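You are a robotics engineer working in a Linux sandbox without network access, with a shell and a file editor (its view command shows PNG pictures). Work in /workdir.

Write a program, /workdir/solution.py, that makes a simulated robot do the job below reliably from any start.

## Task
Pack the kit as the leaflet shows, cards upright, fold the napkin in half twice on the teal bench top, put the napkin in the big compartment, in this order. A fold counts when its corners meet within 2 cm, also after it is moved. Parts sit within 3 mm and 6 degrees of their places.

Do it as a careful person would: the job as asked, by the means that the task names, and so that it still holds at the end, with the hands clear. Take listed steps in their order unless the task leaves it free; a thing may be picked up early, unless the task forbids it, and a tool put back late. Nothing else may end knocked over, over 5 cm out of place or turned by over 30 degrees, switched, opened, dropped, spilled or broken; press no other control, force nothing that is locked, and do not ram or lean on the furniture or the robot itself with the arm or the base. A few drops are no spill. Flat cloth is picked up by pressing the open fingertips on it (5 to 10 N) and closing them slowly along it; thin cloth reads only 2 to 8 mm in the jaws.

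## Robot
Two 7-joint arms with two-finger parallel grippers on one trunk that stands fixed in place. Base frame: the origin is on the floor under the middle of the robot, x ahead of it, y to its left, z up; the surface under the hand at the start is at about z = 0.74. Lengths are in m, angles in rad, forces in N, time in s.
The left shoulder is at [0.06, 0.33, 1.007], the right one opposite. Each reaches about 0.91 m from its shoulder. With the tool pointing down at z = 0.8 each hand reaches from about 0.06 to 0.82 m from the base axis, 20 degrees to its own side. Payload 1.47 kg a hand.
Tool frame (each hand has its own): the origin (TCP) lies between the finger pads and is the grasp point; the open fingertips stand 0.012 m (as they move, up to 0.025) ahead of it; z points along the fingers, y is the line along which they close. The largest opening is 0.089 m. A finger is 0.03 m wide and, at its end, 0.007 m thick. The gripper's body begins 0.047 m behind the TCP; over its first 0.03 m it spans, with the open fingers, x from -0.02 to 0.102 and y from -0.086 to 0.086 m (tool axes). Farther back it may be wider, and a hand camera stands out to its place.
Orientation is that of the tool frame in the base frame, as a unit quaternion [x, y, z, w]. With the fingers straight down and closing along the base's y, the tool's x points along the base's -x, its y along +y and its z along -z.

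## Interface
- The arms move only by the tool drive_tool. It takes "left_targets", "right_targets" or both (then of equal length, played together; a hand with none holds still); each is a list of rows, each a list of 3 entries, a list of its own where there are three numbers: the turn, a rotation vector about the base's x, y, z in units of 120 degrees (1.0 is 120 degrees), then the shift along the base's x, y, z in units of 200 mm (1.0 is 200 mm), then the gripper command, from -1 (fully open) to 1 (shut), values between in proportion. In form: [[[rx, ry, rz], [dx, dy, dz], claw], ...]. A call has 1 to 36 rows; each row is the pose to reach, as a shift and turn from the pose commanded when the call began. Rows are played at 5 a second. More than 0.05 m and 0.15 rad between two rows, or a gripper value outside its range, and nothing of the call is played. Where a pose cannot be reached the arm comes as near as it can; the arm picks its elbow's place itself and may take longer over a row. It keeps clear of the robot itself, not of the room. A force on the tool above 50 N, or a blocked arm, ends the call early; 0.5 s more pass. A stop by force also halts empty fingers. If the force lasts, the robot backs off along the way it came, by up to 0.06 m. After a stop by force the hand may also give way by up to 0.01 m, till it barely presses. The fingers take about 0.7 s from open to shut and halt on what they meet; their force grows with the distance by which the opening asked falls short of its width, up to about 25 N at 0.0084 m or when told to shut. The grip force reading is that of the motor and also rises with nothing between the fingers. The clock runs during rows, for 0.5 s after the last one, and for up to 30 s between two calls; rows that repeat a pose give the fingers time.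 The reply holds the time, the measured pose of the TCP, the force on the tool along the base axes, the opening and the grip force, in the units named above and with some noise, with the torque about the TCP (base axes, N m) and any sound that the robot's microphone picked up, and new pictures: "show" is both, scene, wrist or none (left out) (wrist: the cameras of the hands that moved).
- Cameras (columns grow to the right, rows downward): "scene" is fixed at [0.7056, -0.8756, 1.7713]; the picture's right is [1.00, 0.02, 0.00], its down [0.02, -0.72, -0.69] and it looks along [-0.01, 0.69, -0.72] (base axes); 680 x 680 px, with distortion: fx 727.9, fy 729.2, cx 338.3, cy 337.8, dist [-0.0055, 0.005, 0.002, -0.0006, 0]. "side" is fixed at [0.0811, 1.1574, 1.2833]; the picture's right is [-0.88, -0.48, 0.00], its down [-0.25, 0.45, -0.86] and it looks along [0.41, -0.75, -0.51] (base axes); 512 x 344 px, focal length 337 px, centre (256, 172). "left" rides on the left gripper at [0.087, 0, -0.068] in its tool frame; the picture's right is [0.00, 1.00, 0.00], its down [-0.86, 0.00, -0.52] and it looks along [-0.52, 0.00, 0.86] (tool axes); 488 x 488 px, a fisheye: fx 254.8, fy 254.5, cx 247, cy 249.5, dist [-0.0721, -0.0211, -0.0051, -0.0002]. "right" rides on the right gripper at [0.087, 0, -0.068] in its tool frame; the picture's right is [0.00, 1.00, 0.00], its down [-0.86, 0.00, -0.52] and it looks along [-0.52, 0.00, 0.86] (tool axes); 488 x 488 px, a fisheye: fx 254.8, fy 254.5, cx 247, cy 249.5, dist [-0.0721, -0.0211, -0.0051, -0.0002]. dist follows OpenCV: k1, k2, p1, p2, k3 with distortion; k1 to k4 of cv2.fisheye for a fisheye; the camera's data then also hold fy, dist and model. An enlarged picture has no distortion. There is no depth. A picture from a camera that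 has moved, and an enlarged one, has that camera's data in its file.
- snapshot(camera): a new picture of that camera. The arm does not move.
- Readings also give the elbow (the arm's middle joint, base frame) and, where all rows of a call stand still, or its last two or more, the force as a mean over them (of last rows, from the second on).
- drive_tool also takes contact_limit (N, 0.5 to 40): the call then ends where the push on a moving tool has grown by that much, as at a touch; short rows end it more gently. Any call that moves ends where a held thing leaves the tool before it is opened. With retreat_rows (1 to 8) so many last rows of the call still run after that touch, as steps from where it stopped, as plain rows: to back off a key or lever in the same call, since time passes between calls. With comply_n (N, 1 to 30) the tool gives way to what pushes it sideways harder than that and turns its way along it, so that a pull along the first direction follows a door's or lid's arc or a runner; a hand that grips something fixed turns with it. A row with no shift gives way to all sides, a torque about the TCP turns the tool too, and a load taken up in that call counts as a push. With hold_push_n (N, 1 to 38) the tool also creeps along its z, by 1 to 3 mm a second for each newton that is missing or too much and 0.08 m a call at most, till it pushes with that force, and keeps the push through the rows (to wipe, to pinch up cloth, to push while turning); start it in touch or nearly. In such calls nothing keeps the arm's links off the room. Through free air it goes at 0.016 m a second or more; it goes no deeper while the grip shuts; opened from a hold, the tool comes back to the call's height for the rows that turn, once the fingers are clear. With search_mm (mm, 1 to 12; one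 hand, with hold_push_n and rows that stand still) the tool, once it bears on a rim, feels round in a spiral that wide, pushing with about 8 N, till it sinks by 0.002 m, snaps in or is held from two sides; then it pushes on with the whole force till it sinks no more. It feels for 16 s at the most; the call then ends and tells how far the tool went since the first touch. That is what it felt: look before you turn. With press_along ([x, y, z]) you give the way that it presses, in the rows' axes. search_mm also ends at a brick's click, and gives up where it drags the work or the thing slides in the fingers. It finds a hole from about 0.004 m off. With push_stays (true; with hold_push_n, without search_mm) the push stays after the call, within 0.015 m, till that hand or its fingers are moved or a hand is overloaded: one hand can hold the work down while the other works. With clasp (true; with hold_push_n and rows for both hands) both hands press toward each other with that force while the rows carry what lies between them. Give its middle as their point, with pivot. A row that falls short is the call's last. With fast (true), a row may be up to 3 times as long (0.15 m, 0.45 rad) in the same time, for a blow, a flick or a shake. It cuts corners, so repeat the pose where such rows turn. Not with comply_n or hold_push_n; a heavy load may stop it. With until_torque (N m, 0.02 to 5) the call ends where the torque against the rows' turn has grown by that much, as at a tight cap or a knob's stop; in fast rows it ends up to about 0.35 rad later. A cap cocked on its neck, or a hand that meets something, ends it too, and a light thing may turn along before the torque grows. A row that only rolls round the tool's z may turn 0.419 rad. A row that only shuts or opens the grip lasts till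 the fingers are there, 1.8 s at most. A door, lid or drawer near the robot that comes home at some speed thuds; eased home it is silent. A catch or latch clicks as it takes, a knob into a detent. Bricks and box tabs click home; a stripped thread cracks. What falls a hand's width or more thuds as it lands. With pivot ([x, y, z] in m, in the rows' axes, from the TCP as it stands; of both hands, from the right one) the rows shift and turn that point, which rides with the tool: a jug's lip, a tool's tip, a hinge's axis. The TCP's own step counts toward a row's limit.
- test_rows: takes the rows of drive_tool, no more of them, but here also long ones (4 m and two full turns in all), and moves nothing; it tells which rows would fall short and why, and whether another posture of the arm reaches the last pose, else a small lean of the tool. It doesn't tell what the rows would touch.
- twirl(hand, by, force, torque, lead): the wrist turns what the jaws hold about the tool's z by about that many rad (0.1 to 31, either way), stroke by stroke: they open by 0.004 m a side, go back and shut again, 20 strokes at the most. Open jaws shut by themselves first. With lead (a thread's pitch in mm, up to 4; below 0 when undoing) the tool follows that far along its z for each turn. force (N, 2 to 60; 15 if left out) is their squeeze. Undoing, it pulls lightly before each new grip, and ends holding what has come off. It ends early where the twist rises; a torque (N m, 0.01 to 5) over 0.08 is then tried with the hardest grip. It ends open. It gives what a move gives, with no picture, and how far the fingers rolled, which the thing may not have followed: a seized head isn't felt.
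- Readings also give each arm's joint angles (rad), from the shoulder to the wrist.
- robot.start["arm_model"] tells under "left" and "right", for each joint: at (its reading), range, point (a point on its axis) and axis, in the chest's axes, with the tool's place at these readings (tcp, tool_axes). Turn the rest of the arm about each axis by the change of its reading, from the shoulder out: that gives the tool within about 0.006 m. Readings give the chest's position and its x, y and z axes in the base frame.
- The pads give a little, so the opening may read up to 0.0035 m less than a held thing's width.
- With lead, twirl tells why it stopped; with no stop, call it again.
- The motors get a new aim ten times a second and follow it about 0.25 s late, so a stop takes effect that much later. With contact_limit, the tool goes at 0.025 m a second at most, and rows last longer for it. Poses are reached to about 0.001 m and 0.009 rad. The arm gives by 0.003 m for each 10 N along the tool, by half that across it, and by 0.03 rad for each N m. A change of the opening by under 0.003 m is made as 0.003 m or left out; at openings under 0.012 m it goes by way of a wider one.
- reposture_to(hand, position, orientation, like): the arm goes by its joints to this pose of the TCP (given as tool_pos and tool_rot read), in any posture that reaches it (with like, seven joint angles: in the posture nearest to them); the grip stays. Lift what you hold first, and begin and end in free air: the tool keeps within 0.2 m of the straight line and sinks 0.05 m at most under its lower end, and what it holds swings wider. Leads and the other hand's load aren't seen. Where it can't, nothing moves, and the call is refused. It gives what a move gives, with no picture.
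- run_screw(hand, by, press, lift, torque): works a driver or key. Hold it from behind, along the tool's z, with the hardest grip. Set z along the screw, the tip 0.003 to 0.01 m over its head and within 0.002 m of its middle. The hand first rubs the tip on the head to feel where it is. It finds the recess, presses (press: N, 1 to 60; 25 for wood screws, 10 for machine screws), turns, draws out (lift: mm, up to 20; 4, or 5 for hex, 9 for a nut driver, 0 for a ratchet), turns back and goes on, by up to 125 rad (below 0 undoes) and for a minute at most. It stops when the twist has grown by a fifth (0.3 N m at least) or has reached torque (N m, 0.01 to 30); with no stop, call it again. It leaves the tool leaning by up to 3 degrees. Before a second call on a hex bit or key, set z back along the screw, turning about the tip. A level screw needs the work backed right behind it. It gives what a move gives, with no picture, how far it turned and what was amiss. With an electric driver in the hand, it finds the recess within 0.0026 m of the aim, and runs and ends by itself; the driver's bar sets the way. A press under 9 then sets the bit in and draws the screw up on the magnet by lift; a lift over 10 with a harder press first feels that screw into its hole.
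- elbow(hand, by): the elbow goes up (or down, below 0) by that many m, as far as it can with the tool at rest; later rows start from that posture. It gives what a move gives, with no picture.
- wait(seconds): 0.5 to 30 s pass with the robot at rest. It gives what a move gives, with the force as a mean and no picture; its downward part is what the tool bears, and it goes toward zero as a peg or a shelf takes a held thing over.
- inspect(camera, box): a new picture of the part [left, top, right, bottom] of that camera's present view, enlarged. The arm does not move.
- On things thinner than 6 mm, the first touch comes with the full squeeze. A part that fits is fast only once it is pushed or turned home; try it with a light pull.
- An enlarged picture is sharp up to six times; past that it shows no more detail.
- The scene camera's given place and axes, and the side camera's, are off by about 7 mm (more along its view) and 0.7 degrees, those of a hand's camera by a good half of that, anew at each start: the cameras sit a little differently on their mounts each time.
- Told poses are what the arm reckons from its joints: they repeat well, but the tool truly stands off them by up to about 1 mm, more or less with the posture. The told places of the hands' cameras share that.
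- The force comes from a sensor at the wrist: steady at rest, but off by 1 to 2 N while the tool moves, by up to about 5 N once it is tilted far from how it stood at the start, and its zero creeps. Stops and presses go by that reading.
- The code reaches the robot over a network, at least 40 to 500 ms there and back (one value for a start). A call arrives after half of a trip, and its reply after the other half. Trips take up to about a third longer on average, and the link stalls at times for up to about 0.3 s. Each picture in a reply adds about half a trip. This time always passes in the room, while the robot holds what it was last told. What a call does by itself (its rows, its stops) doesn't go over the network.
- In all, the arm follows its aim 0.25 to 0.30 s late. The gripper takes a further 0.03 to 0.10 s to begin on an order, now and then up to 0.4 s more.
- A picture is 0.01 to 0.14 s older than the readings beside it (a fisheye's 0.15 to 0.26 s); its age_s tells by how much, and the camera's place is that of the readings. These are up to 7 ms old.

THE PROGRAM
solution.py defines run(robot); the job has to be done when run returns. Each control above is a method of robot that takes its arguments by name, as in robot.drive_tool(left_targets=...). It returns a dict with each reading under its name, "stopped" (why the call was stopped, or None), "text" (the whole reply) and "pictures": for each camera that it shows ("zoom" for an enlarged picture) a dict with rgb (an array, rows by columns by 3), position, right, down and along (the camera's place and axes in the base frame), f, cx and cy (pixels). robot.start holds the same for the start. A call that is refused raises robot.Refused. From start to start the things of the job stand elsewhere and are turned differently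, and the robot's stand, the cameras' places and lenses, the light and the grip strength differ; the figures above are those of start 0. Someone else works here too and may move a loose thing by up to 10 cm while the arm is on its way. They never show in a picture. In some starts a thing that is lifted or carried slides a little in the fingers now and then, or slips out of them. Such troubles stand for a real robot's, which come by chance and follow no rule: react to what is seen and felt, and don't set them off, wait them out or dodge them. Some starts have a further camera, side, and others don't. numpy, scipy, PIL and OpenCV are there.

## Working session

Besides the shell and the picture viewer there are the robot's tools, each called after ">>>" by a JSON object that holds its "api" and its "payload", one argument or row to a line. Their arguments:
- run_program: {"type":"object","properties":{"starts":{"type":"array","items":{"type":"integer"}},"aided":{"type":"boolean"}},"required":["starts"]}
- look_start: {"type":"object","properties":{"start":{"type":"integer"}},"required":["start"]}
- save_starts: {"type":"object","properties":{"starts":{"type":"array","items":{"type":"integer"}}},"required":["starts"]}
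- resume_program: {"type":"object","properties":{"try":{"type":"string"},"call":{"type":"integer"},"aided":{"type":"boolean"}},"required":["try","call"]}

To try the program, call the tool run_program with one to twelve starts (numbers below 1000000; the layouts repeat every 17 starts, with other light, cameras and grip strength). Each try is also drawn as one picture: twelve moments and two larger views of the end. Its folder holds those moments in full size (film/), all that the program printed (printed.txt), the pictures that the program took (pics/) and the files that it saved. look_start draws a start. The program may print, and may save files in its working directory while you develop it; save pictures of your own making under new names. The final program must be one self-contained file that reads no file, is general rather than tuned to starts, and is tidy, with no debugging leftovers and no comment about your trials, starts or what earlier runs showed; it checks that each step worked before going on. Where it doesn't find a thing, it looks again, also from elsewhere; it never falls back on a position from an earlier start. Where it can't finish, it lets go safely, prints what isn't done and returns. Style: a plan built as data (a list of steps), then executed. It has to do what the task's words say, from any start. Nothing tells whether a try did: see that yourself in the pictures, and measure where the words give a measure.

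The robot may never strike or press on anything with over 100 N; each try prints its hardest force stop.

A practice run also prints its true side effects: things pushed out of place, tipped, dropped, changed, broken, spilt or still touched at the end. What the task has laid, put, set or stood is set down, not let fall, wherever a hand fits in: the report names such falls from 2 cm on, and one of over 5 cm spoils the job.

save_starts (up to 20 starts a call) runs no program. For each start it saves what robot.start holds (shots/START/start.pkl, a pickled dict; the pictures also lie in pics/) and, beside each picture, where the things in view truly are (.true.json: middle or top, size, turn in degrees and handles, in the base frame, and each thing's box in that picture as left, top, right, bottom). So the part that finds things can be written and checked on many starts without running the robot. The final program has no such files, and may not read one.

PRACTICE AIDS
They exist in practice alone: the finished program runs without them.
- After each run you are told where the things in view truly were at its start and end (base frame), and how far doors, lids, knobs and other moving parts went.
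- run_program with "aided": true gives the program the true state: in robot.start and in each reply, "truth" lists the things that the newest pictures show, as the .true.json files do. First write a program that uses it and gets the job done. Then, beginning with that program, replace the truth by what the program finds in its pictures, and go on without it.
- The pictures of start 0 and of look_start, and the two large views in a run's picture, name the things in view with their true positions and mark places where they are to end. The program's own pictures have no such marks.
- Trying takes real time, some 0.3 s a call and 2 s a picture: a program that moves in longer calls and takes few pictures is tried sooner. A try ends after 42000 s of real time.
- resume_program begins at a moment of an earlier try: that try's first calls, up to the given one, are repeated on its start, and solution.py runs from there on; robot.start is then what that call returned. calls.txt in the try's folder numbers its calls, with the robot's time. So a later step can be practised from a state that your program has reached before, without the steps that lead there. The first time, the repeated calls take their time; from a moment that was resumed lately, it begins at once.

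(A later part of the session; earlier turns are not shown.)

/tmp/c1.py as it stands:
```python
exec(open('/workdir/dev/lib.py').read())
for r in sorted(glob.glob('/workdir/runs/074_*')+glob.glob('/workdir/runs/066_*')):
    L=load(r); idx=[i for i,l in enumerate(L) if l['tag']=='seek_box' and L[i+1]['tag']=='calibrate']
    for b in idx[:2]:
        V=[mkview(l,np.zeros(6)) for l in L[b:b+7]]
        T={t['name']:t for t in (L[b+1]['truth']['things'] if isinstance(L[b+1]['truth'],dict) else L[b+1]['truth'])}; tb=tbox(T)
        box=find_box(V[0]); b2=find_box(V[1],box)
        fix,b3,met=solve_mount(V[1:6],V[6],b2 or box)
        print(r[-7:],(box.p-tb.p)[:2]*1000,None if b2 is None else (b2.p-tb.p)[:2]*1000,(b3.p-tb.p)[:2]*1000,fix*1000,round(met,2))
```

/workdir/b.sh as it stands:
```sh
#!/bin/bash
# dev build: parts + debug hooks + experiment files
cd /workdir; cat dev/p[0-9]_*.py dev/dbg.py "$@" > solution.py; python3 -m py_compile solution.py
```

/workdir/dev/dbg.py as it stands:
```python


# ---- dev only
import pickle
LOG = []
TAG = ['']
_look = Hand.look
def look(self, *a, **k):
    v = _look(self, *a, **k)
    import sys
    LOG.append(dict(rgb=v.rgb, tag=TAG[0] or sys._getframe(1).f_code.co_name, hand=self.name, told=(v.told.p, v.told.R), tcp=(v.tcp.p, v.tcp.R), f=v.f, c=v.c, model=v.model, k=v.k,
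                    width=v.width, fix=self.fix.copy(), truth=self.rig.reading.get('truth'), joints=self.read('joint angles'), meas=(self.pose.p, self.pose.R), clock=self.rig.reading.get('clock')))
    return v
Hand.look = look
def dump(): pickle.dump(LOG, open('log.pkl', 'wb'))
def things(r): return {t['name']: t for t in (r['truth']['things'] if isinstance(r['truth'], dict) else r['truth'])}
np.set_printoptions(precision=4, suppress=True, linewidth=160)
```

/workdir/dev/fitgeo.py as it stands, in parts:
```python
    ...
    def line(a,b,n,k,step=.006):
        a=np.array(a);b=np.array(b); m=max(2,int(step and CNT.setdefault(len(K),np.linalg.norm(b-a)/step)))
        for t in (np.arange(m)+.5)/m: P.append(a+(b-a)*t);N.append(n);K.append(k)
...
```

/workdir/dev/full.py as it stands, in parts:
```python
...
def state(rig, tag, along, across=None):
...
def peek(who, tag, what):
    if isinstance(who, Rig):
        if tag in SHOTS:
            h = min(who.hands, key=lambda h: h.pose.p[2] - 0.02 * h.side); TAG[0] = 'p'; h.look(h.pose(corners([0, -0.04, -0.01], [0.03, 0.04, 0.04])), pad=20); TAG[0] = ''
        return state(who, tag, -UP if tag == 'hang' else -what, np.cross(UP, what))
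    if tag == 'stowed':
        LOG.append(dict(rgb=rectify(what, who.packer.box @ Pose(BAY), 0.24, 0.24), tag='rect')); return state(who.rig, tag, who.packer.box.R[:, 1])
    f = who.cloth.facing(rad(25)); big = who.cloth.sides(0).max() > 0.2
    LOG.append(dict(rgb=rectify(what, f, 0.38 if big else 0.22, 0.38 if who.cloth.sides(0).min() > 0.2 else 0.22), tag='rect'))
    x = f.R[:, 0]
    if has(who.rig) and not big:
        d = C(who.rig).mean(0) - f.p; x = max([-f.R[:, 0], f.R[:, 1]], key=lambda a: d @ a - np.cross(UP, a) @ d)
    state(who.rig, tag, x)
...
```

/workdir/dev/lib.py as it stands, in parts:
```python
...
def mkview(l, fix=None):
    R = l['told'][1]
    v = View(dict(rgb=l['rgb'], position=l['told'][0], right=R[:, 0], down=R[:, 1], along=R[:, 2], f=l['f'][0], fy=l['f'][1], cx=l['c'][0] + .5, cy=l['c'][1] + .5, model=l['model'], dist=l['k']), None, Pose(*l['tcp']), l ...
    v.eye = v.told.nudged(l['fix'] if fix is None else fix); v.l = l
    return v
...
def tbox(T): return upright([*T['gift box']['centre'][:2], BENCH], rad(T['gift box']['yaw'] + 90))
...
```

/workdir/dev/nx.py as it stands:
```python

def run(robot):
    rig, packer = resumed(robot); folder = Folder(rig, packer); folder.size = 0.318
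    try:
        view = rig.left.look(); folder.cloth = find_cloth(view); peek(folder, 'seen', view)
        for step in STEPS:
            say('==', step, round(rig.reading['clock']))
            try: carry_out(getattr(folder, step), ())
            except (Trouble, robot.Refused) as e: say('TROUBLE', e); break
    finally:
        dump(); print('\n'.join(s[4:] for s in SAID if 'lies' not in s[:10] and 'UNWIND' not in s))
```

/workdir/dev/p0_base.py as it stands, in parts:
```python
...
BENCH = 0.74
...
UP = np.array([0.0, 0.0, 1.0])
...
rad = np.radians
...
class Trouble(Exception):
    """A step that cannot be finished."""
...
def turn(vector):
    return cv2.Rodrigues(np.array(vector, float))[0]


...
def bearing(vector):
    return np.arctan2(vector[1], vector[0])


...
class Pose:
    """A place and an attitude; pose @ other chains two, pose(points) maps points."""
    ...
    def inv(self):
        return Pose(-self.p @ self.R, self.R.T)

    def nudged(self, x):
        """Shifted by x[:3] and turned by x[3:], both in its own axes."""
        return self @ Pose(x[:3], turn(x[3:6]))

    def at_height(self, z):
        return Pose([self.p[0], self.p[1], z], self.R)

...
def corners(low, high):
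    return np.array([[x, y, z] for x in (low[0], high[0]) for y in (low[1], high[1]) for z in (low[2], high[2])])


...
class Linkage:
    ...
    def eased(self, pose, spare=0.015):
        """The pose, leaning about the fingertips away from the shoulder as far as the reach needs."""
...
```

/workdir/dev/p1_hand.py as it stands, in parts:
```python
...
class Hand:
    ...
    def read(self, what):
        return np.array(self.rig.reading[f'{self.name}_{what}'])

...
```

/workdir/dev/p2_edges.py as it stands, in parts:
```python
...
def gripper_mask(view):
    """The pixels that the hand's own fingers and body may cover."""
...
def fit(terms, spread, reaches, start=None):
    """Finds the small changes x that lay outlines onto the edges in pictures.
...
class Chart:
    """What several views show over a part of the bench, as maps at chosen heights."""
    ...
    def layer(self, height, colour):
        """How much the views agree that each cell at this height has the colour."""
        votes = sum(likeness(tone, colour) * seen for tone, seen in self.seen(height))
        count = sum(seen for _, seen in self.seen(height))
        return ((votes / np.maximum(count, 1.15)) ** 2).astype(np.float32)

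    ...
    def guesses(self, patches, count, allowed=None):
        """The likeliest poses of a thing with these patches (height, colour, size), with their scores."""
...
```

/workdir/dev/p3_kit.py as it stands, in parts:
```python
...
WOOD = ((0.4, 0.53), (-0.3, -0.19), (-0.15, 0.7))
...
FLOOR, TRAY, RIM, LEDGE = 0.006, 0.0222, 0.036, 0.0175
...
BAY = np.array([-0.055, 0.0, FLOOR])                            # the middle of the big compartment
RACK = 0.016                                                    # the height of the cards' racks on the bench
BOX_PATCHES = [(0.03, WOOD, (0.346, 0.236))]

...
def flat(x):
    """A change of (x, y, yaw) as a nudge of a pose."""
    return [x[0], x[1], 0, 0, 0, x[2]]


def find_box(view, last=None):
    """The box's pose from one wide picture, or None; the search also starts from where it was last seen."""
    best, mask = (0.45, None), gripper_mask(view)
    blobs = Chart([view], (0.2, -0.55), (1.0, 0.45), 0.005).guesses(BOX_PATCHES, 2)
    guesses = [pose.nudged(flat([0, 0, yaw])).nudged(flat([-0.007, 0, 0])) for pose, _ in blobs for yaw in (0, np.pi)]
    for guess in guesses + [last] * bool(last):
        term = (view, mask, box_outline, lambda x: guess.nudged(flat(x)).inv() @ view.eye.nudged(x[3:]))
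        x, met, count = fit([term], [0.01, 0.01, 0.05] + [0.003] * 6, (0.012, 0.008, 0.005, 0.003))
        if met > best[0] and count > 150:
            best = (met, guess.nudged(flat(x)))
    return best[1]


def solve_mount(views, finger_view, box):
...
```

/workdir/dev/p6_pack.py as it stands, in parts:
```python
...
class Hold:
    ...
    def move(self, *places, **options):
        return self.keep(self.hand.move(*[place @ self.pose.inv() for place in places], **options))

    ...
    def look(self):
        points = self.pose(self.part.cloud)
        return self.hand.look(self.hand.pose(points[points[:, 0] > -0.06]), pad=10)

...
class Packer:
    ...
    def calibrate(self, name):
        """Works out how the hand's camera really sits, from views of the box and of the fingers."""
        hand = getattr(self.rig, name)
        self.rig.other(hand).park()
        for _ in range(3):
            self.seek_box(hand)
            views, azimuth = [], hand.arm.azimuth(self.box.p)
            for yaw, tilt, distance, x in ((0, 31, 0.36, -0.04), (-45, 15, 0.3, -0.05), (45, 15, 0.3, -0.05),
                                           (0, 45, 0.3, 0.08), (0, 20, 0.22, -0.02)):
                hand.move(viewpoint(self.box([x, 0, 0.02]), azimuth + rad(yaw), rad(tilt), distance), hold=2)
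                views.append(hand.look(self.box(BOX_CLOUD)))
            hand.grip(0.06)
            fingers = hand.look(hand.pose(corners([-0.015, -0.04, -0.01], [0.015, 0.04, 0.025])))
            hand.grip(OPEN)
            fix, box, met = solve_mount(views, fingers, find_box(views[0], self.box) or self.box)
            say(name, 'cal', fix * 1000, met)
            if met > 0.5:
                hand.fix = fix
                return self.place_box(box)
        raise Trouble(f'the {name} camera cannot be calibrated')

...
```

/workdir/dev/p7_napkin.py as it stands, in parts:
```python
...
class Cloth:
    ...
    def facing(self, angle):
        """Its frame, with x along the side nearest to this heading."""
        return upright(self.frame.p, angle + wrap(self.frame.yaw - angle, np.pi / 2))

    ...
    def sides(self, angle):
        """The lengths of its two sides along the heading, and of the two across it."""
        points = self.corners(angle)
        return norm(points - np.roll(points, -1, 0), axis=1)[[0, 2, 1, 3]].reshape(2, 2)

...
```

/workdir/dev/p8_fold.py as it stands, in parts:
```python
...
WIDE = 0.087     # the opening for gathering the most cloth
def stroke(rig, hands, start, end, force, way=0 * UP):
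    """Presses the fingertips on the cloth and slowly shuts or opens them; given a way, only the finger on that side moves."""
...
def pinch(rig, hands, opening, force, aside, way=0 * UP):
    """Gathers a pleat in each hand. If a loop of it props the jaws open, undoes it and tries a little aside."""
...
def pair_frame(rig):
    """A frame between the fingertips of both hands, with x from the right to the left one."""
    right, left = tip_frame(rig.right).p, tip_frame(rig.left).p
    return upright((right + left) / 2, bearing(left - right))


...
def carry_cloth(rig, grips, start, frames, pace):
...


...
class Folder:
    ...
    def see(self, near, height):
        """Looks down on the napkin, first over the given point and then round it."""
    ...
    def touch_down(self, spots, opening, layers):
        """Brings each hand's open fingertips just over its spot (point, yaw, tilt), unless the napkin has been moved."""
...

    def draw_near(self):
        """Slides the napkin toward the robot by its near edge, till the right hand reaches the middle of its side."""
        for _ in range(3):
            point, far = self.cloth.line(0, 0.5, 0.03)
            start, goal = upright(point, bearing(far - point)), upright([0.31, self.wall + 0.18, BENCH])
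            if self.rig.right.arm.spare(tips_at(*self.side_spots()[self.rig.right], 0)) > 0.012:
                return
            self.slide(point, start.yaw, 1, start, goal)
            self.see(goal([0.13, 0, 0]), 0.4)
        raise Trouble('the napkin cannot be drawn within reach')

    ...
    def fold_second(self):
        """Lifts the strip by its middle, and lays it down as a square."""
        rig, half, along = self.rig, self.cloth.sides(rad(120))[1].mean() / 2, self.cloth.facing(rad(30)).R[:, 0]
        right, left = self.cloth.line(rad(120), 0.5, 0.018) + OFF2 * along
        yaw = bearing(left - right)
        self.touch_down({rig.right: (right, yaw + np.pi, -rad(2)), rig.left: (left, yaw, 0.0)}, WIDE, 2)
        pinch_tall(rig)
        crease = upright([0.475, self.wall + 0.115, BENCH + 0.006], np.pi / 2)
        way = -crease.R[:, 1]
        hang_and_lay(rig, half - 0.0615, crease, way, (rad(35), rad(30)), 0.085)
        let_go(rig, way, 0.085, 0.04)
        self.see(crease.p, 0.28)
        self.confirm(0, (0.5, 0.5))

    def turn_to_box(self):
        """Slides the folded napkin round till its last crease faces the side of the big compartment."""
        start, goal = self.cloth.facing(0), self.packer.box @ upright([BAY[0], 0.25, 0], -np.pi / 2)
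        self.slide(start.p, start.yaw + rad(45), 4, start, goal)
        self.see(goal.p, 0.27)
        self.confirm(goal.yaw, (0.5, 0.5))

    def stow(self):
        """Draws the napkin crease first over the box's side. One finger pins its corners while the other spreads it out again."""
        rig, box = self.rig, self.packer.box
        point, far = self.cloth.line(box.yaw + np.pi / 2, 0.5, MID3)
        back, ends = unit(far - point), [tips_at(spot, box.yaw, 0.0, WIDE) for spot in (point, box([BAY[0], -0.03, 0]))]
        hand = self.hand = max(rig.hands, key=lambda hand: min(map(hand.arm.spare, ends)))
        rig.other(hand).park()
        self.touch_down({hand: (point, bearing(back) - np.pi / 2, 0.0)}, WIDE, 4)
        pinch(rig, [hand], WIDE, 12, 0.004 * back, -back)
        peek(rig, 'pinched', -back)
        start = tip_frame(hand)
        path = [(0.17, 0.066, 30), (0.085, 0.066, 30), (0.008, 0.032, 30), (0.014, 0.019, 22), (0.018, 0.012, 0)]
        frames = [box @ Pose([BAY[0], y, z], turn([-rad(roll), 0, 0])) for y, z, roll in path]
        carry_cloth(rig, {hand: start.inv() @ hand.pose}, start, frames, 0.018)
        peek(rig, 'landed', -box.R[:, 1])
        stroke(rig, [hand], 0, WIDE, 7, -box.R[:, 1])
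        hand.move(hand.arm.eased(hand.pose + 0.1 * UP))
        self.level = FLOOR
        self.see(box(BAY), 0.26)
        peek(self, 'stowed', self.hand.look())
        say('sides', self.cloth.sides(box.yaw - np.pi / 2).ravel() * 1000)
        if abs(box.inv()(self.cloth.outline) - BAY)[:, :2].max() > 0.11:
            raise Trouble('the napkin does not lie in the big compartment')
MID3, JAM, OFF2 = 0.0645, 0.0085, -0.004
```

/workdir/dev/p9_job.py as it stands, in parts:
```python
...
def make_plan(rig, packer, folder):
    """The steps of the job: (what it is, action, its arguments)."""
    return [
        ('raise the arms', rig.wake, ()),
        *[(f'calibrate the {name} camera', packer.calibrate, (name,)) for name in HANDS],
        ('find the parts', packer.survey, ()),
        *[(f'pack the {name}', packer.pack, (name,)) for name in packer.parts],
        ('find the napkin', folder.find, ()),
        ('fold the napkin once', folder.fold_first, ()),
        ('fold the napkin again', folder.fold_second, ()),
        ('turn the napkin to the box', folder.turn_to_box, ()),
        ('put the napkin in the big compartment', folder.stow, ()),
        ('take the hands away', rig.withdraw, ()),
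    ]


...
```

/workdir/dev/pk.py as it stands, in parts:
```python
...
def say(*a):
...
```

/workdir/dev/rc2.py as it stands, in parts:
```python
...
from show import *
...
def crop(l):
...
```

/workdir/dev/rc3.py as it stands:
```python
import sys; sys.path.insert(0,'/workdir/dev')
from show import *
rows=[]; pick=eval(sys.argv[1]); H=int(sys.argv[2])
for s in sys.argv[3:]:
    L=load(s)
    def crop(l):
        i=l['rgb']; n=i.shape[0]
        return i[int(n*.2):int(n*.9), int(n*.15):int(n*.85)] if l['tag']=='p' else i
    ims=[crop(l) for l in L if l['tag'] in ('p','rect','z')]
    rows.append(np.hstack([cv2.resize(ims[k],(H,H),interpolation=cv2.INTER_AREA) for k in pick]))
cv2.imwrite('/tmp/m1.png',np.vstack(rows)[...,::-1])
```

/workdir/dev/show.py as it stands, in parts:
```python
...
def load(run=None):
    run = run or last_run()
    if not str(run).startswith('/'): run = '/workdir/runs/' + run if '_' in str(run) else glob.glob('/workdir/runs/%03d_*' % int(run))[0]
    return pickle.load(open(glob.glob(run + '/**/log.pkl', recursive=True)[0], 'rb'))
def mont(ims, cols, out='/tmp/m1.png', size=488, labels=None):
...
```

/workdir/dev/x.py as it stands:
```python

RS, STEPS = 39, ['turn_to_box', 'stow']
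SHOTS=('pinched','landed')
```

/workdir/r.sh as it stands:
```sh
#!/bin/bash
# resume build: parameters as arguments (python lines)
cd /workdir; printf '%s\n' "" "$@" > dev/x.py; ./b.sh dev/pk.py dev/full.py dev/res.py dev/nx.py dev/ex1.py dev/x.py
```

```bash
cd /workdir && ls -la runs/*/log.pkl | awk '{print $5, $9}' | tail -60 | awk '{printf "%s %dM; ", $2, $1/1e6}' | sed 's|runs/||g; s|/log.pkl||g'; echo; sed -i "s|+glob.glob('/workdir/runs/066_\*')||" /tmp/c1.py; python3 /tmp/c1.py; ls shots | tr '\n' ' '; du -sh runs
```

```text
021_start0 5M; 022_start0 5M; 023_start0 7M; 024_start0 7M; 025_start0 8M; 026_start0 13M; 027_start0 6M; 028_start0 8M; 029_start0 4M; 030_start0 7M; 031_start1 36M; 032_start10 21M; 032_start11 30M; 032_start2 20M; 032_start3 30M; 033_start10 24M; 034_start4 22M; 034_start5 22M; 035_start4 38M; 035_start5 38M; 036_start8 20M; 037_start0 30M; 038_start15 32M; 039_start0 3M; 040_start0 5M; 041_start0 7M; 041_start6 13M; 042_start6 1M; 043_start6 4M; 044_start6 5M; 045_start6 2M; 046_start6 6M; 047_start6 6M; 048_start6 4M; 049_start6 2M; 050_start6 0M; 051_start6 4M; 052_start6 4M; 055_start34 26M; 055_start38 18M; 057_start38 0M; 058_start38 5M; 059_start38 6M; 060_start38 7M; 061_start38 6M; 062_start38 17M; 063_start38 7M; 064_start38 6M; 065_start38 6M; 068_start39 7M; 069_start39 8M; 070_start39 8M; 071_start39 8M; 072_start39 7M; 073_start39 10M; 074_start45 23M; 074_start47 23M; 074_start50 16M; 074_start52 27M; 074_start54 27M; 
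start45 [ 0.88 -0.37] [-0.7  -2.11] [-0.79  0.23] [-2.42  0.6  -0.41 -3.6   2.23 -2.38] 0.97
start45 [-0.06 -0.98] [-2.47 -1.75] [-0.07 -1.18] [ 1.53 -3.54  6.21 -2.11 -5.96 -0.11] 0.94
start47 [ 5.43 -2.39] [ 3.13 -3.9 ] [ 0.48 -0.15] [  2.05   2.51   0.17  -5.48 -10.67  -5.16] 0.81
start47 [-0.85  0.28] [-1.96 -2.23] [0.24 0.12] [-0.12 -3.04  1.36 -0.13  0.11 -2.95] 0.97
start50 [  5.58 -17.58] None [  4.54 -23.07] [ 5.59  0.14 -1.08 16.83 -1.86  5.73] 0.18
start50 [  5.41 -17.97] None [  3.13 -22.02] [ 5.11 -0.69 -0.51 11.46  1.43  2.97] 0.15
start52 [-0.8   2.06] [0.57 1.57] [-0.95 -0.22] [ 4.36  1.79 -4.96  5.51 -8.21  3.76] 0.91
start52 [ 1.92 -4.1 ] [ 1.82 -2.96] [ 0.06 -1.03] [-0.83  0.22 -3.08 -0.22 -5.48  2.72] 0.8
start54 [-3.1  -0.01] [-1.94 -0.88] [-0.22 -0.76] [ -1.61   0.66 -11.63   7.07   1.84  -3.29] 0.95
start54 [ 2.73 -4.27] [ 1.47 -3.27] [ 0.22 -0.64] [-1.89  1.47  6.87  7.42 -4.57  6.37] 0.96
0 1 10 11 12 13 14 15 16 2 3 34 36 38 39 4 41 44 5 6 7 8 9 1.2G	runs
```

```bash
cd /workdir && python3 - <<'E'
s=open('dev/dbg.py').read()
s=s.replace("def dump(): pickle.dump(LOG, open('log.pkl', 'wb'))","def dump():\n    for k in range(0, len(LOG), 35): pickle.dump(LOG[k:k + 35], open(f'log{k // 35:02d}.pkl', 'wb'))")
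open('dev/dbg.py','w').write(s)
s=open('dev/show.py').read()
s=s.replace("return pickle.load(open(glob.glob(run + '/**/log.pkl', recursive=True)[0], 'rb'))","return [l for f in sorted(glob.glob(run + '/log*.pkl')) for l in pickle.load(open(f, 'rb'))]")
open('dev/show.py','w').write(s)
E
cat > /tmp/c2.py <<'E'
exec(open('/workdir/dev/lib.py').read())
L=load('074_start50'); ims=[]
for b in (0,1):
    view=mkview(L[b],np.zeros(6)); mask=gripper_mask(view)
    T={t['name']:t for t in (L[1]['truth']['things'] if isinstance(L[1]['truth'],dict) else L[1]['truth'])}; tb=tbox(T)
    ch=Chart([view], (0.2, -0.55), (1.0, 0.45), 0.005); blobs=ch.guesses(BOX_PATCHES, 2)
    ims.append(cv2.resize((ch.layer(0.03,WOOD)*255).astype(np.uint8),None,fx=2.4,fy=2.4))
    t,seen=ch.seen(0.03)[0]; loc=tb.inv()(ch.grid); ins=(abs(loc[...,0])<0.15)&(abs(loc[...,1])<0.1)&seen; print(np.percentile(t[ins],[10,50,90],axis=0))
    for pose,sc in blobs:
      for yaw in (0,np.pi):
        guess=pose.nudged(flat([0, 0, yaw])).nudged(flat([-0.007, 0, 0]))
        term = (view, mask, box_outline, lambda x: guess.nudged(flat(x)).inv() @ view.eye.nudged(x[3:]))
        x, met, count = fit([term], [0.01, 0.01, 0.05] + [0.003] * 6, (0.012, 0.008, 0.005, 0.003))
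        print((guess.p-tb.p)*1000,np.degrees(guess.yaw-tb.yaw),sc,(guess.nudged(flat(x)).p-tb.p)*1000,met,count)
    guess=tb; x, met, count = fit([term], [0.01, 0.01, 0.05] + [0.003] * 6, (0.012, 0.008, 0.005, 0.003)); print('truth',x*1000,met,count)
E
python3 /tmp/c2.py
```

```text
[[ 0.43 -0.3  -0.41]
 [ 0.47 -0.26  0.16]
 [ 0.52 -0.23  0.33]]
[ 12.01 -20.63   0.  ] 0.9999999999999998 0.49538689851760864 [  5.58 -17.58   0.  ] 0.470873786407767 412
[ 25.99 -21.37   0.  ] 181.0 0.49538689851760864 [ 19.82 -18.41   0.  ] 0.3881578947368421 456
[22. -1.  0.] 4.0 0.43877533078193665 [11.21 -5.02  0.  ] 0.2354368932038835 412
[36. -1.  0.] 184.0 0.43877533078193665 [34.07  6.27  0.  ] 0.32281553398058255 412
truth [-2.39  8.05  9.93  0.68 -2.18  8.89  0.78 -3.74 -0.79] 0.9207920792079208 404
[[ 0.45 -0.29 -0.28]
 [ 0.49 -0.26  0.44]
 [ 0.54 -0.22  0.6 ]]
[17.01  9.37  0.  ] 0.9999999999999998 0.530206561088562 [15.58  7.96  0.  ] 0.3684210526315789 456
[30.99  8.63  0.  ] 181.0 0.530206561088562 [32.56  6.85  0.  ] 0.3357664233576642 411
[-42.99   9.37   0.  ] 0.9999999999999998 0.48265504837036133 [-46.84  11.27   0.  ] 0.3012987012987013 385
[-29.01   8.63   0.  ] 181.0 0.48265504837036133 [-26.01  10.02   0.  ] 0.28608923884514437 381
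truth [-2.91  7.65 10.16  0.43 -0.6   7.03  2.29 -0.66  0.06] 0.7948113207547169 424
```

```bash
cd /workdir && python3 - <<'E'
s=open('dev/p3_kit.py').read()
s=s.replace("BOX_PATCHES = [(0.03, WOOD, (0.346, 0.236))]","BOX_PATCHES = [(0.03, (*WOOD[:2], (-1.0, 0.9)), (0.346, 0.236))]")
s=s.replace("""    guesses = [pose.nudged(flat([0, 0, yaw])).nudged(flat([-0.007, 0, 0])) for pose, _ in blobs for yaw in (0, np.pi)]
    for guess in guesses + [last] * bool(last):
""","""    guesses = [pose.nudged(flat([x, y, yaw])).nudged(flat([-0.007, 0, 0]))
               for pose, _ in blobs for x in (0, -0.015, 0.015) for y in (0, -0.015, 0.015) for yaw in (0, np.pi)]
    for guess in [last] * bool(last) + guesses:
""")
s=s.replace("""            best = (met, guess.nudged(flat(x)))
    return best[1]""","""            best = (met, guess.nudged(flat(x)))
        if best[0] > 0.7:
            break
    return best[1]""")
open('dev/p3_kit.py','w').write(s)
E
python3 /tmp/c2.py | grep -v "^ \[\|^\[\["; python3 /tmp/c1.py
```

```text
[-3.  4.  0.] 4.0 0.47840428352355957 [-2.11  8.57  0.  ] 0.9207920792079208 404
[11.  4.  0.] 184.0 0.47840428352355957 [11.4   7.97  0.  ] 0.41294642857142855 448
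[17.  4.  0.] 4.0 0.4144003093242645 [5.88 8.34 0.  ] 0.3931203931203931 407
[31.  4.  0.] 184.0 0.4144003093242645 [33.53  6.75  0.  ] 0.32281553398058255 412
truth [-2.39  8.05  9.93  0.68 -2.18  8.89  0.78 -3.74 -0.79] 0.9207920792079208 404
[2.01 9.37 0.  ] 0.9999999999999998 0.5470080971717834 [-1.99  8.9   0.  ] 0.9479905437352246 423
[15.99  8.63  0.  ] 181.0 0.5470080971717834 [11.77  8.15  0.  ] 0.45098039215686275 408
[-27.99   9.37   0.  ] 0.9999999999999998 0.5252090096473694 [-30.6   10.37   0.  ] 0.2864321608040201 398
[-14.01   8.63   0.  ] 181.0 0.5252090096473694 [-4.85  8.83  0.  ] 0.3076923076923077 403
truth [-2.91  7.65 10.16  0.43 -0.6   7.03  2.29 -0.66  0.06] 0.7948113207547169 424
start45 [ 0.88 -0.37] [-0.36 -1.81] [-0.79  0.23] [-2.41  0.6  -0.41 -3.6   2.23 -2.37] 0.97
start45 [-0.06 -0.98] [-2.47 -1.75] [-0.07 -1.18] [ 1.53 -3.54  6.21 -2.11 -5.96 -0.11] 0.94
start47 [ 5.43 -2.39] [ 3.13 -3.9 ] [ 0.48 -0.15] [  2.05   2.51   0.17  -5.48 -10.67  -5.16] 0.81
start47 [-0.85  0.28] [-1.95 -1.79] [0.23 0.12] [-0.12 -3.04  1.36 -0.13  0.11 -2.95] 0.97
start50 [-2.11  8.57] [-2.35  8.83] [-0.64  0.62] [ 5.63 -5.96  7.25  3.71 -3.32  2.9 ] 0.92
start50 [-2.27  8.54] [-2.54  8.6 ] [-0.49  0.76] [ 5.76 -5.97  7.27  3.57 -4.34  3.36] 0.92
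start52 [-0.8   2.06] [0.68 1.67] [-0.95 -0.22] [ 4.36  1.79 -4.96  5.51 -8.21  3.77] 0.91
start52 [ 1.92 -4.1 ] [ 1.82 -2.96] [ 0.06 -1.03] [-0.83  0.22 -3.08 -0.22 -5.48  2.72] 0.8
start54 [-3.1  -0.01] [-1.59 -0.79] [-0.22 -0.76] [ -1.61   0.66 -11.63   7.07   1.84  -3.29] 0.95
start54 [ 2.73 -4.27] [ 1.47 -3.27] [ 0.22 -0.64] [-1.89  1.47  6.87  7.42 -4.57  6.37] 0.96
```

>>> {"api": "save_starts", "payload": {
  "starts": [45,47,52,54]
}}

```text
shots/45: start.pkl, pics/000_scene.true.json, pics/000_right.true.json, pics/000_left.true.json, pics/000_side.true.json
shots/47: start.pkl, pics/000_scene.true.json, pics/000_right.true.json, pics/000_left.true.json, pics/000_side.true.json
shots/52: start.pkl, pics/000_scene.true.json, pics/000_right.true.json, pics/000_left.true.json, pics/000_side.true.json
shots/54: start.pkl, pics/000_scene.true.json, pics/000_right.true.json, pics/000_left.true.json, pics/000_side.true.json
```

```bash
cd /workdir && sed -i 's/solve_mount(views, fingers, find_box(views\[0\], self.box) or self.box)/solve_mount(views, fingers, self.box)/' dev/p6_pack.py; cat dev/mkresume.py | cut -c1-260; for s in 45 47 52 54; do echo "-- $s"; grep -n "snapshot" runs/074_start$s/calls.txt | cut -c1-50 | tail -9 | tr '\n' ';'; echo; done
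```

```text
# writes dev/res.py: what a resumed dev run needs from the start reply (arm model, camera data), and the calibration of that try
import sys, pickle, numpy as np, glob, re
def plain(x):
    if isinstance(x, dict): return {k: plain(v) for k, v in x.items() if k not in ('rgb', 'text')}
    return x.tolist() if isinstance(x, np.ndarray) else x
S, F = {}, {}
for run in sys.argv[1:]:
    n = int(run.split('start')[1]); s = plain(pickle.load(open(f'/workdir/shots/{n}/start.pkl', 'rb')))
    s['pictures'] = {k: dict(s['pictures'][k], rgb=None) for k in ('left', 'right')}; S[n] = s
    line = [l for l in open(f'/workdir/runs/{run}/said.txt') if ' fix [' in l][-1].split('fix ')[1]
    F[n] = eval(re.sub(r'\] (?=[\[\-\d])', '], ', line))
open('/workdir/dev/res.py', 'w').write(f'''
STARTS0 = {S!r}
FIXES = {F!r}
def resumed(robot):
    now = dict(robot.start); robot.start = STARTS0[RS]; rig = Rig(robot); rig.note(now); packer = Packer(rig)
    fixes, box, yaw = FIXES[RS]; packer.box = upright(box, yaw)
    for h, fix in zip(rig.hands, fixes):
        h.fix = np.array(fix) / 1000; h.lens.rgb = np.zeros((488, 488, 3), np.uint8); h.claw = claw_for(h.width) if h.width > 0.012 else 1.0
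    return rig, packer
''')
-- 45
73:73 101.3 s snapshot;98:98 148.7 s snapshot;111:111 170.1 s snapshot;138:138 234.8 s snapshot;144:144 241.7 s snapshot;153:153 257.4 s snapshot;167:167 278.1 s snapshot;180:180 304.9 s snapshot;181:181 305.2 s snapshot;
-- 47
73:73 110.6 s snapshot;98:98 171.4 s snapshot;111:111 192.6 s snapshot;138:138 257.7 s snapshot;144:144 265.1 s snapshot;153:153 282.1 s snapshot;159:159 288.3 s snapshot;172:172 317.2 s snapshot;173:173 317.6 s snapshot;
-- 52
88:88 119.5 s snapshot;112:112 166.8 s snapshot;125:125 186.5 s snapshot;152:152 252.8 s snapshot;158:158 259.2 s snapshot;167:167 275.0 s snapshot;173:173 280.6 s snapshot;186:186 307.5 s snapshot;187:187 307.8 s snapshot;
-- 54
93:93 170.2 s snapshot;117:117 227.2 s snapshot;130:130 252.5 s snapshot;157:157 342.0 s snapshot;163:163 351.4 s snapshot;172:172 371.3 s snapshot;181:181 384.9 s snapshot;204:204 450.0 s snapshot;205:205 450.9 s snapshot;
```

```bash
cd /workdir && python3 dev/mkresume.py 066_start36 066_start39 066_start41 066_start44 074_start45 074_start47 074_start52 074_start54 && cp dev/p8_fold.py dev/old_fold5.py && python3 - <<'E'
s = open('dev/p8_fold.py').read()
a = s.index('    def turn_to_box'); b = s.index('MID3, JAM')
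s = s[:a] + '''    def stow(self):
        """Lifts the napkin by a pleat and lays it in the box, where the rear fingers pin its hems while the front ones spread it out."""
        rig, box, way = self.rig, self.packer.box, self.cloth.facing(0).R[:, 0]
        self.touch_down(self.spots_across(*self.cloth.line(np.pi / 2, MID3, 0.02)), WIDE, 4)
        pinch(rig, rig.hands, WIDE, 12, 0.004 * way, way)
        peek(rig, 'pinched', way)
        last = pair_frame(rig)
        grips = {hand: last.inv() @ hand.pose for hand in rig.hands}
        for leg in PATH:
            frames = [last.at_height(BENCH + 0.1)] * (leg is PATH[0])
            frames += [box @ Pose([x, 0, FLOOR + z], turn([0, -rad(roll), 0]) @ turn([0, 0, np.pi / 2])) for x, z, roll in leg]
            carry_cloth(rig, grips, last, frames, 0.018)
            last = frames[-1]
            peek(rig, 'leg', box.R[:, 0])
        stroke(rig, rig.hands, 0, WIDE, 7, box.R[:, 0])
        peek(rig, 'spread', box.R[:, 0])
        rig.move({hand: [hand.arm.eased(hand.pose + 0.1 * UP)] for hand in rig.hands})
        self.level = FLOOR
        self.see(box(BAY), 0.26)
        peek(self, 'stowed', self.hand.look())
        say('sides', self.cloth.sides(box.yaw).ravel() * 1000)
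        if abs(box.inv()(self.cloth.outline) - BAY)[:, :2].max() > 0.11:
            raise Trouble('the napkin does not lie in the big compartment')
MID3, JAM, OFF2 = 0.42, 0.0085, -0.004
PATH = [[(-0.11, 0.094, 0), (-0.11, 0.055, 20)], [(-0.06, 0.026, 30)], [(-0.068, 0.013, 22), (-0.075, 0.006, 0)]]
'''
s = s.replace('''        right, left = self.cloth.line(rad(120), 0.5, 0.018) + OFF2 * along
        yaw = bearing(left - right)
        self.touch_down({rig.right: (right, yaw + np.pi, -rad(2)), rig.left: (left, yaw, 0.0)}, WIDE, 2)
''', '''        self.touch_down(self.spots_across(*self.cloth.line(rad(120), 0.5, 0.018) + OFF2 * along), WIDE, 2)
''')
s = s.replace('''    def draw_near(self):''', '''    def spots_across(self, right, left):
        """Spots for two hands close together, which stand back to back."""
        yaw = bearing(left - right)
        return {self.rig.right: (right, yaw + np.pi, -rad(2)), self.rig.left: (left, yaw, 0.0)}

    def draw_near(self):''')
open('dev/p8_fold.py', 'w').write(s)
s = open('dev/p9_job.py').read()
s = s.replace("        ('turn the napkin to the box', folder.turn_to_box, ()),\n", "")
open('dev/p9_job.py', 'w').write(s)
s = open('dev/full.py').read()
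s = s.replace("h.look(h.pose(corners([0, -0.04, -0.01], [0.03, 0.04, 0.04])), pad=20)", "h.look(h.pose(corners([0.01, -0.045, -0.01], [0.025, 0.045, 0.045])), pad=5)")
open('dev/full.py', 'w').write(s)
E
cp dev/ex1.py dev/old_ex1.py; echo "" > dev/ex1.py; sed -i "s/return i\[int(n\*.2):int(n\*.9), int(n\*.15):int(n\*.85)\] if l\['tag'\]=='p' else i/return i/" dev/rc3.py
./r.sh "RS, STEPS = 47, ['stow']" "SHOTS=('pinched','leg','spread')"
```

```text
(no output)
```

>>> {"api": "resume_program", "payload": {
  "try": "074_start47",
  "call": 138,
  "aided": true
}}

```text
start 47: the program ran to its end; ended at 326 s after 40 calls; force stops 0; side effects: none; picture: runs/076_start47/film.png
truly, at the start (base frame, m): gift box middle [0.539, -0.045, 0.758], turned -94.0 degrees; dill seed jar middle [0.846, -0.418, 0.773], turned -64.0 degrees; mustard seed jar middle [0.859, -0.278, 0.773], turned 66.0 degrees; chilli flake jar middle [0.42, -0.447, 0.773], turned 81.0 degrees; peppercorn jar middle [0.653, -0.426, 0.773], turned 119.0 degrees; garlic bulb middle [0.432, -0.336, 0.766], turned 50.0 degrees; salt pot middle [0.341, -0.279, 0.769], turned -44.0 degrees; vinegar bottle middle [0.591, -0.415, 0.793], turned -179.0 degrees; wooden tamper middle [0.747, -0.411, 0.785], turned 158.0 degrees; box divider middle [0.546, -0.238, 0.767], turned 6.0 degrees; gift card middle [0.715, -0.22, 0.773], turned 6.0 degrees; kit price ticket middle [0.669, -0.351, 0.769], turned -52.0 degrees; napkin middle [0.547, 0.282, 0.742], its own corners [[0.361, 0.395, 0.741], [0.434, 0.098, 0.741], [0.734, 0.166, 0.741], [0.658, 0.471, 0.741]], 92% lying open; teal bench top top [0.613, 0.09, 0.74], turned -90.0 degrees; big compartment top [0.483, -0.041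, 0.746], turned -94.0 degrees; cup tread middle [0.488, -0.81, 0.746], turned -90.0 degrees
truly, at the end (base frame, m): gift box middle [0.539, -0.045, 0.758], turned -94.0 degrees; dill seed jar middle [0.846, -0.418, 0.773], turned -64.0 degrees; mustard seed jar middle [0.859, -0.278, 0.773], turned 66.0 degrees; chilli flake jar middle [0.42, -0.447, 0.773], turned 81.0 degrees; peppercorn jar middle [0.653, -0.426, 0.773], turned 119.0 degrees; garlic bulb middle [0.432, -0.336, 0.766], turned 50.0 degrees; salt pot middle [0.341, -0.279, 0.769], turned -44.0 degrees; vinegar bottle middle [0.591, -0.415, 0.793], turned -179.0 degrees; wooden tamper middle [0.747, -0.411, 0.785], turned 158.0 degrees; box divider middle [0.546, -0.238, 0.767], turned 6.0 degrees; gift card middle [0.715, -0.22, 0.773], turned 6.0 degrees; kit price ticket middle [0.669, -0.351, 0.769], turned -52.0 degrees; napkin middle [0.511, -0.04, 0.75], its own corners [[0.471, 0.047, 0.747], [0.456, 0.056, 0.748], [0.449, 0.055, 0.747], [0.466, 0.045, 0.747]], 25% lying open; teal bench top top [0.613, 0.09, 0.74], turned -90.0 degrees; big compartment top [0.483, -0.041, 0.746], turned -94.0 degrees; divider rack middle [0.6, -0.232, 0.748], turned 6.0 degrees
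seen SQUARE along [14,10,8] across [-7,-15,-13] MAX 19 0.26 258
== stow 258
 stroke None [(0.0048, 28.1, 11.6), (0.0064, 23.8, 12.5)] 286.50
pinch [('left', 0.0048, 28.4), ('right', 0.0059, 22.5)]
pinched SQUARE along [13,12,8] across [-3,-12,-10] MAX 17 0.15 288
leg SQUARE along [2,-9,-16] across [-2,-11,-10] MAX 27 0.08 295
leg SQUARE along [13,8,4] across [-2,-10,-8] MAX 14 0.12 298
leg SQUARE along [11,-10,-15] across [-2,-8,-6] MAX 27 0.13 301
 stroke None [(0.0876, 4.3, 8.0), (0.0869, 2.6, 6.9)] 307.20
spread SQUARE along [6,-13,-17] across [0,-9,-7] MAX 24 0.24 307
seen SQUARE along [7,-12,-17] across [-3,-8,-5] MAX 23 0.25 326
stowed SQUARE along [-1,-10,-8] across [-7,11,16] MAX 23 0.25 326
sides [157.0,155.3,152.0,138.3]
TROUBLE the napkin does not lie in the big compartment
```

```bash
cd /workdir && sed -i "s/    return i\[int(n\*.42).*/    return i/" dev/rc2.py && python3 dev/rc2.py - 325
```

```text
(no output)
```

View /tmp/m1.png

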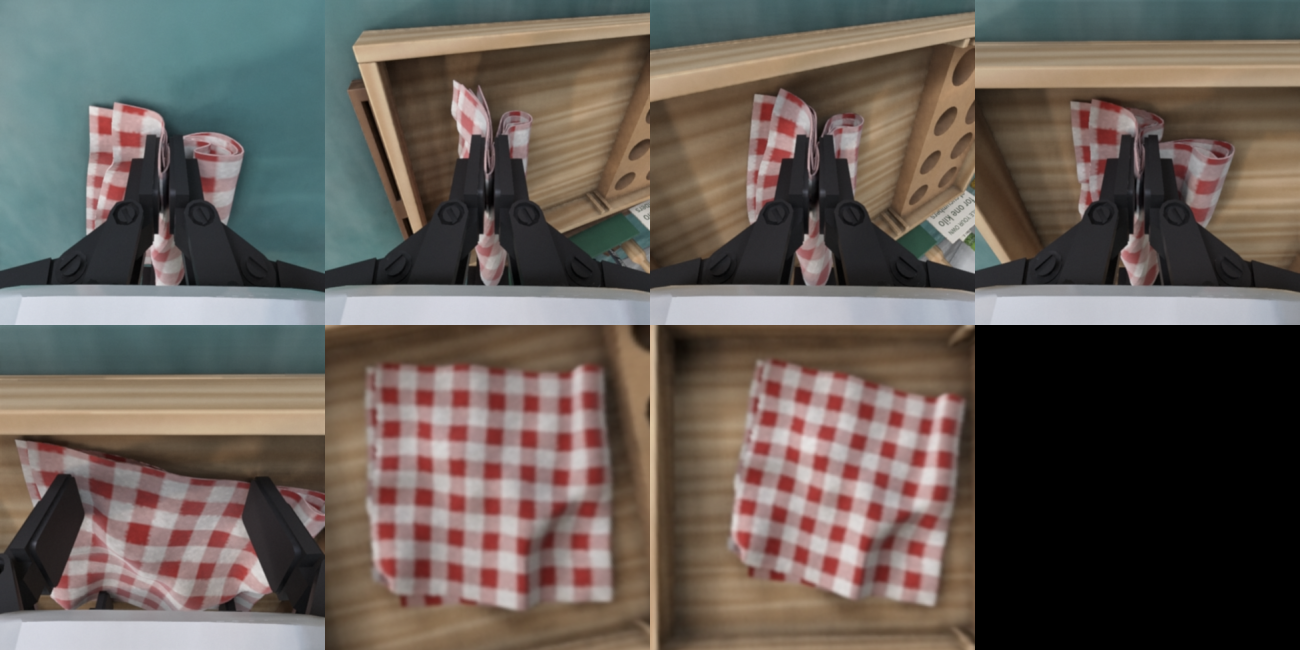

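```bash
cd /workdir && python3 - <<'E'
s = open('dev/p8_fold.py').read()
s = s.replace("stroke(rig, rig.hands, 0, WIDE, 7, box.R[:, 0])", "stroke(rig, rig.hands, 0, SPREAD, 7, box.R[:, 0])")
s = s[:s.index('MID3, JAM')] + '''MID3, JAM, OFF2, SPREAD = 0.42, 0.0085, -0.004, 0.078
PATH = [[(-0.125, 0.094, 0), (-0.125, 0.06, 10), (-0.1, 0.034, 28)], [(-0.088, 0.018, 24)], [(-0.076, 0.006, 0)]]
'''
open('dev/p8_fold.py', 'w').write(s)
s = open('dev/full.py').read()
s = s.replace("return state(who.rig, tag, who.packer.box.R[:, 1])", "return state(who.rig, tag, -who.packer.box.R[:, 0])")
open('dev/full.py', 'w').write(s)
E
./r.sh "RS, STEPS = 47, ['stow']" "SHOTS=('pinched','leg','spread')"
```

```text
(no output)
```

>>> {"api": "resume_program", "payload": {
  "try": "074_start47",
  "call": 138,
  "aided": true
}}

```text
start 47: the program ran to its end; ended at 362 s after 53 calls; force stops 0; side effects: none; picture: runs/077_start47/film.png
truly, at the start (base frame, m): gift box middle [0.539, -0.045, 0.758], turned -94.0 degrees; dill seed jar middle [0.846, -0.418, 0.773], turned -64.0 degrees; mustard seed jar middle [0.859, -0.278, 0.773], turned 66.0 degrees; chilli flake jar middle [0.42, -0.447, 0.773], turned 81.0 degrees; peppercorn jar middle [0.653, -0.426, 0.773], turned 119.0 degrees; garlic bulb middle [0.432, -0.336, 0.766], turned 50.0 degrees; salt pot middle [0.341, -0.279, 0.769], turned -44.0 degrees; vinegar bottle middle [0.591, -0.415, 0.793], turned -179.0 degrees; wooden tamper middle [0.747, -0.411, 0.785], turned 158.0 degrees; box divider middle [0.546, -0.238, 0.767], turned 6.0 degrees; gift card middle [0.715, -0.22, 0.773], turned 6.0 degrees; kit price ticket middle [0.669, -0.351, 0.769], turned -52.0 degrees; napkin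 middle [0.547, 0.282, 0.742], its own corners [[0.361, 0.395, 0.741], [0.434, 0.098, 0.741], [0.734, 0.166, 0.741], [0.658, 0.471, 0.741]], 92% lying open; teal bench top top [0.613, 0.09, 0.74], turned -90.0 degrees; big compartment top [0.483, -0.041, 0.746], turned -94.0 degrees; cup tread middle [0.488, -0.81, 0.746], turned -90.0 degrees
truly, at the end (base frame, m): gift box middle [0.539, -0.045, 0.758], turned -94.0 degrees; dill seed jar middle [0.846, -0.418, 0.773], turned -64.0 degrees; mustard seed jar middle [0.859, -0.278, 0.773], turned 66.0 degrees; chilli flake jar middle [0.42, -0.447, 0.773], turned 81.0 degrees; peppercorn jar middle [0.653, -0.426, 0.773], turned 119.0 degrees; garlic bulb middle [0.432, -0.336, 0.766], turned 50.0 degrees; salt pot middle [0.341, -0.279, 0.769], turned -44.0 degrees; vinegar bottle middle [0.591, -0.415, 0.793], turned -179.0 degrees; wooden tamper middle [0.747, -0.411, 0.785], turned 158.0 degrees; box divider middle [0.546, -0.238, 0.767], turned 6.0 degrees; gift card middle [0.715, -0.22, 0.773], turned 6.0 degrees; kit price ticket middle [0.669, -0.351, 0.769], turned -52.0 degrees; napkin middle [0.487, -0.039, 0.749], its own corners [[0.424, 0.038, 0.747], [0.433, 0.048, 0.749], [0.421, 0.044, 0.75], [0.42, 0.036, 0.749]], 25% lying open; teal bench top top [0.613, 0.09, 0.74], turned -90.0 degrees; big compartment top [0.483, -0.041, 0.746], turned -94.0 degrees; divider rack middle [0.6, -0.232, 0.748], turned 6.0 degrees
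seen SQUARE along [14,10,8] across [-7,-15,-13] MAX 19 0.26 258
== stow 258
 stroke None [(0.0053, 27.5, 11.8), (0.0099, 27.6, 12.4)] 286.80
pinch [('left', 0.0053, 27.7), ('right', 0.0099, 27.6)]
 stroke None [(0.0876, 3.3, 7.4), (0.0871, 3.1, 6.8)] 294.60
 stroke None [(0.0092, 27.0, 11.8), (0.0059, 17.6, 11.4)] 301.80
pinch [('left', 0.0088, 26.4), ('right', 0.004, 28.0)]
 stroke None [(0.088, 3.2, 6.2), (0.0876, 2.6, 7.2)] 310.20
 stroke None [(0.0048, 28.5, 14.6), (0.0044, 27.9, 13.0)] 317.50
pinch [('left', 0.0048, 27.9), ('right', 0.0044, 27.5)]
pinched SQUARE along [10,10,8] across [-1,-11,-9] MAX 15 0.14 319
leg SQUARE along [10,-2,-8] across [-2,-11,-10] MAX 19 0.12 327
leg SQUARE along [11,0,-6] across [-3,-11,-10] MAX 18 0.14 329
leg SQUARE along [13,12,9] across [-4,-12,-10] MAX 17 0.15 331
 stroke None [(0.0768, 2.8, 6.2), (0.0783, 2.3, 7.4)] 337.20
spread SQUARE along [14,13,10] across [-4,-11,-10] MAX 17 0.25 337
seen SQUARE along [11,12,8] across [-5,-13,-11] MAX 18 0.25 361
stowed SQUARE along [12,12,8] across [-5,-13,-11] MAX 18 0.25 361
sides [144.4,152.2,148.1,151.9]
```

```bash
cd /workdir && python3 dev/rc2.py - 325 2
```

```text
(no output)
```

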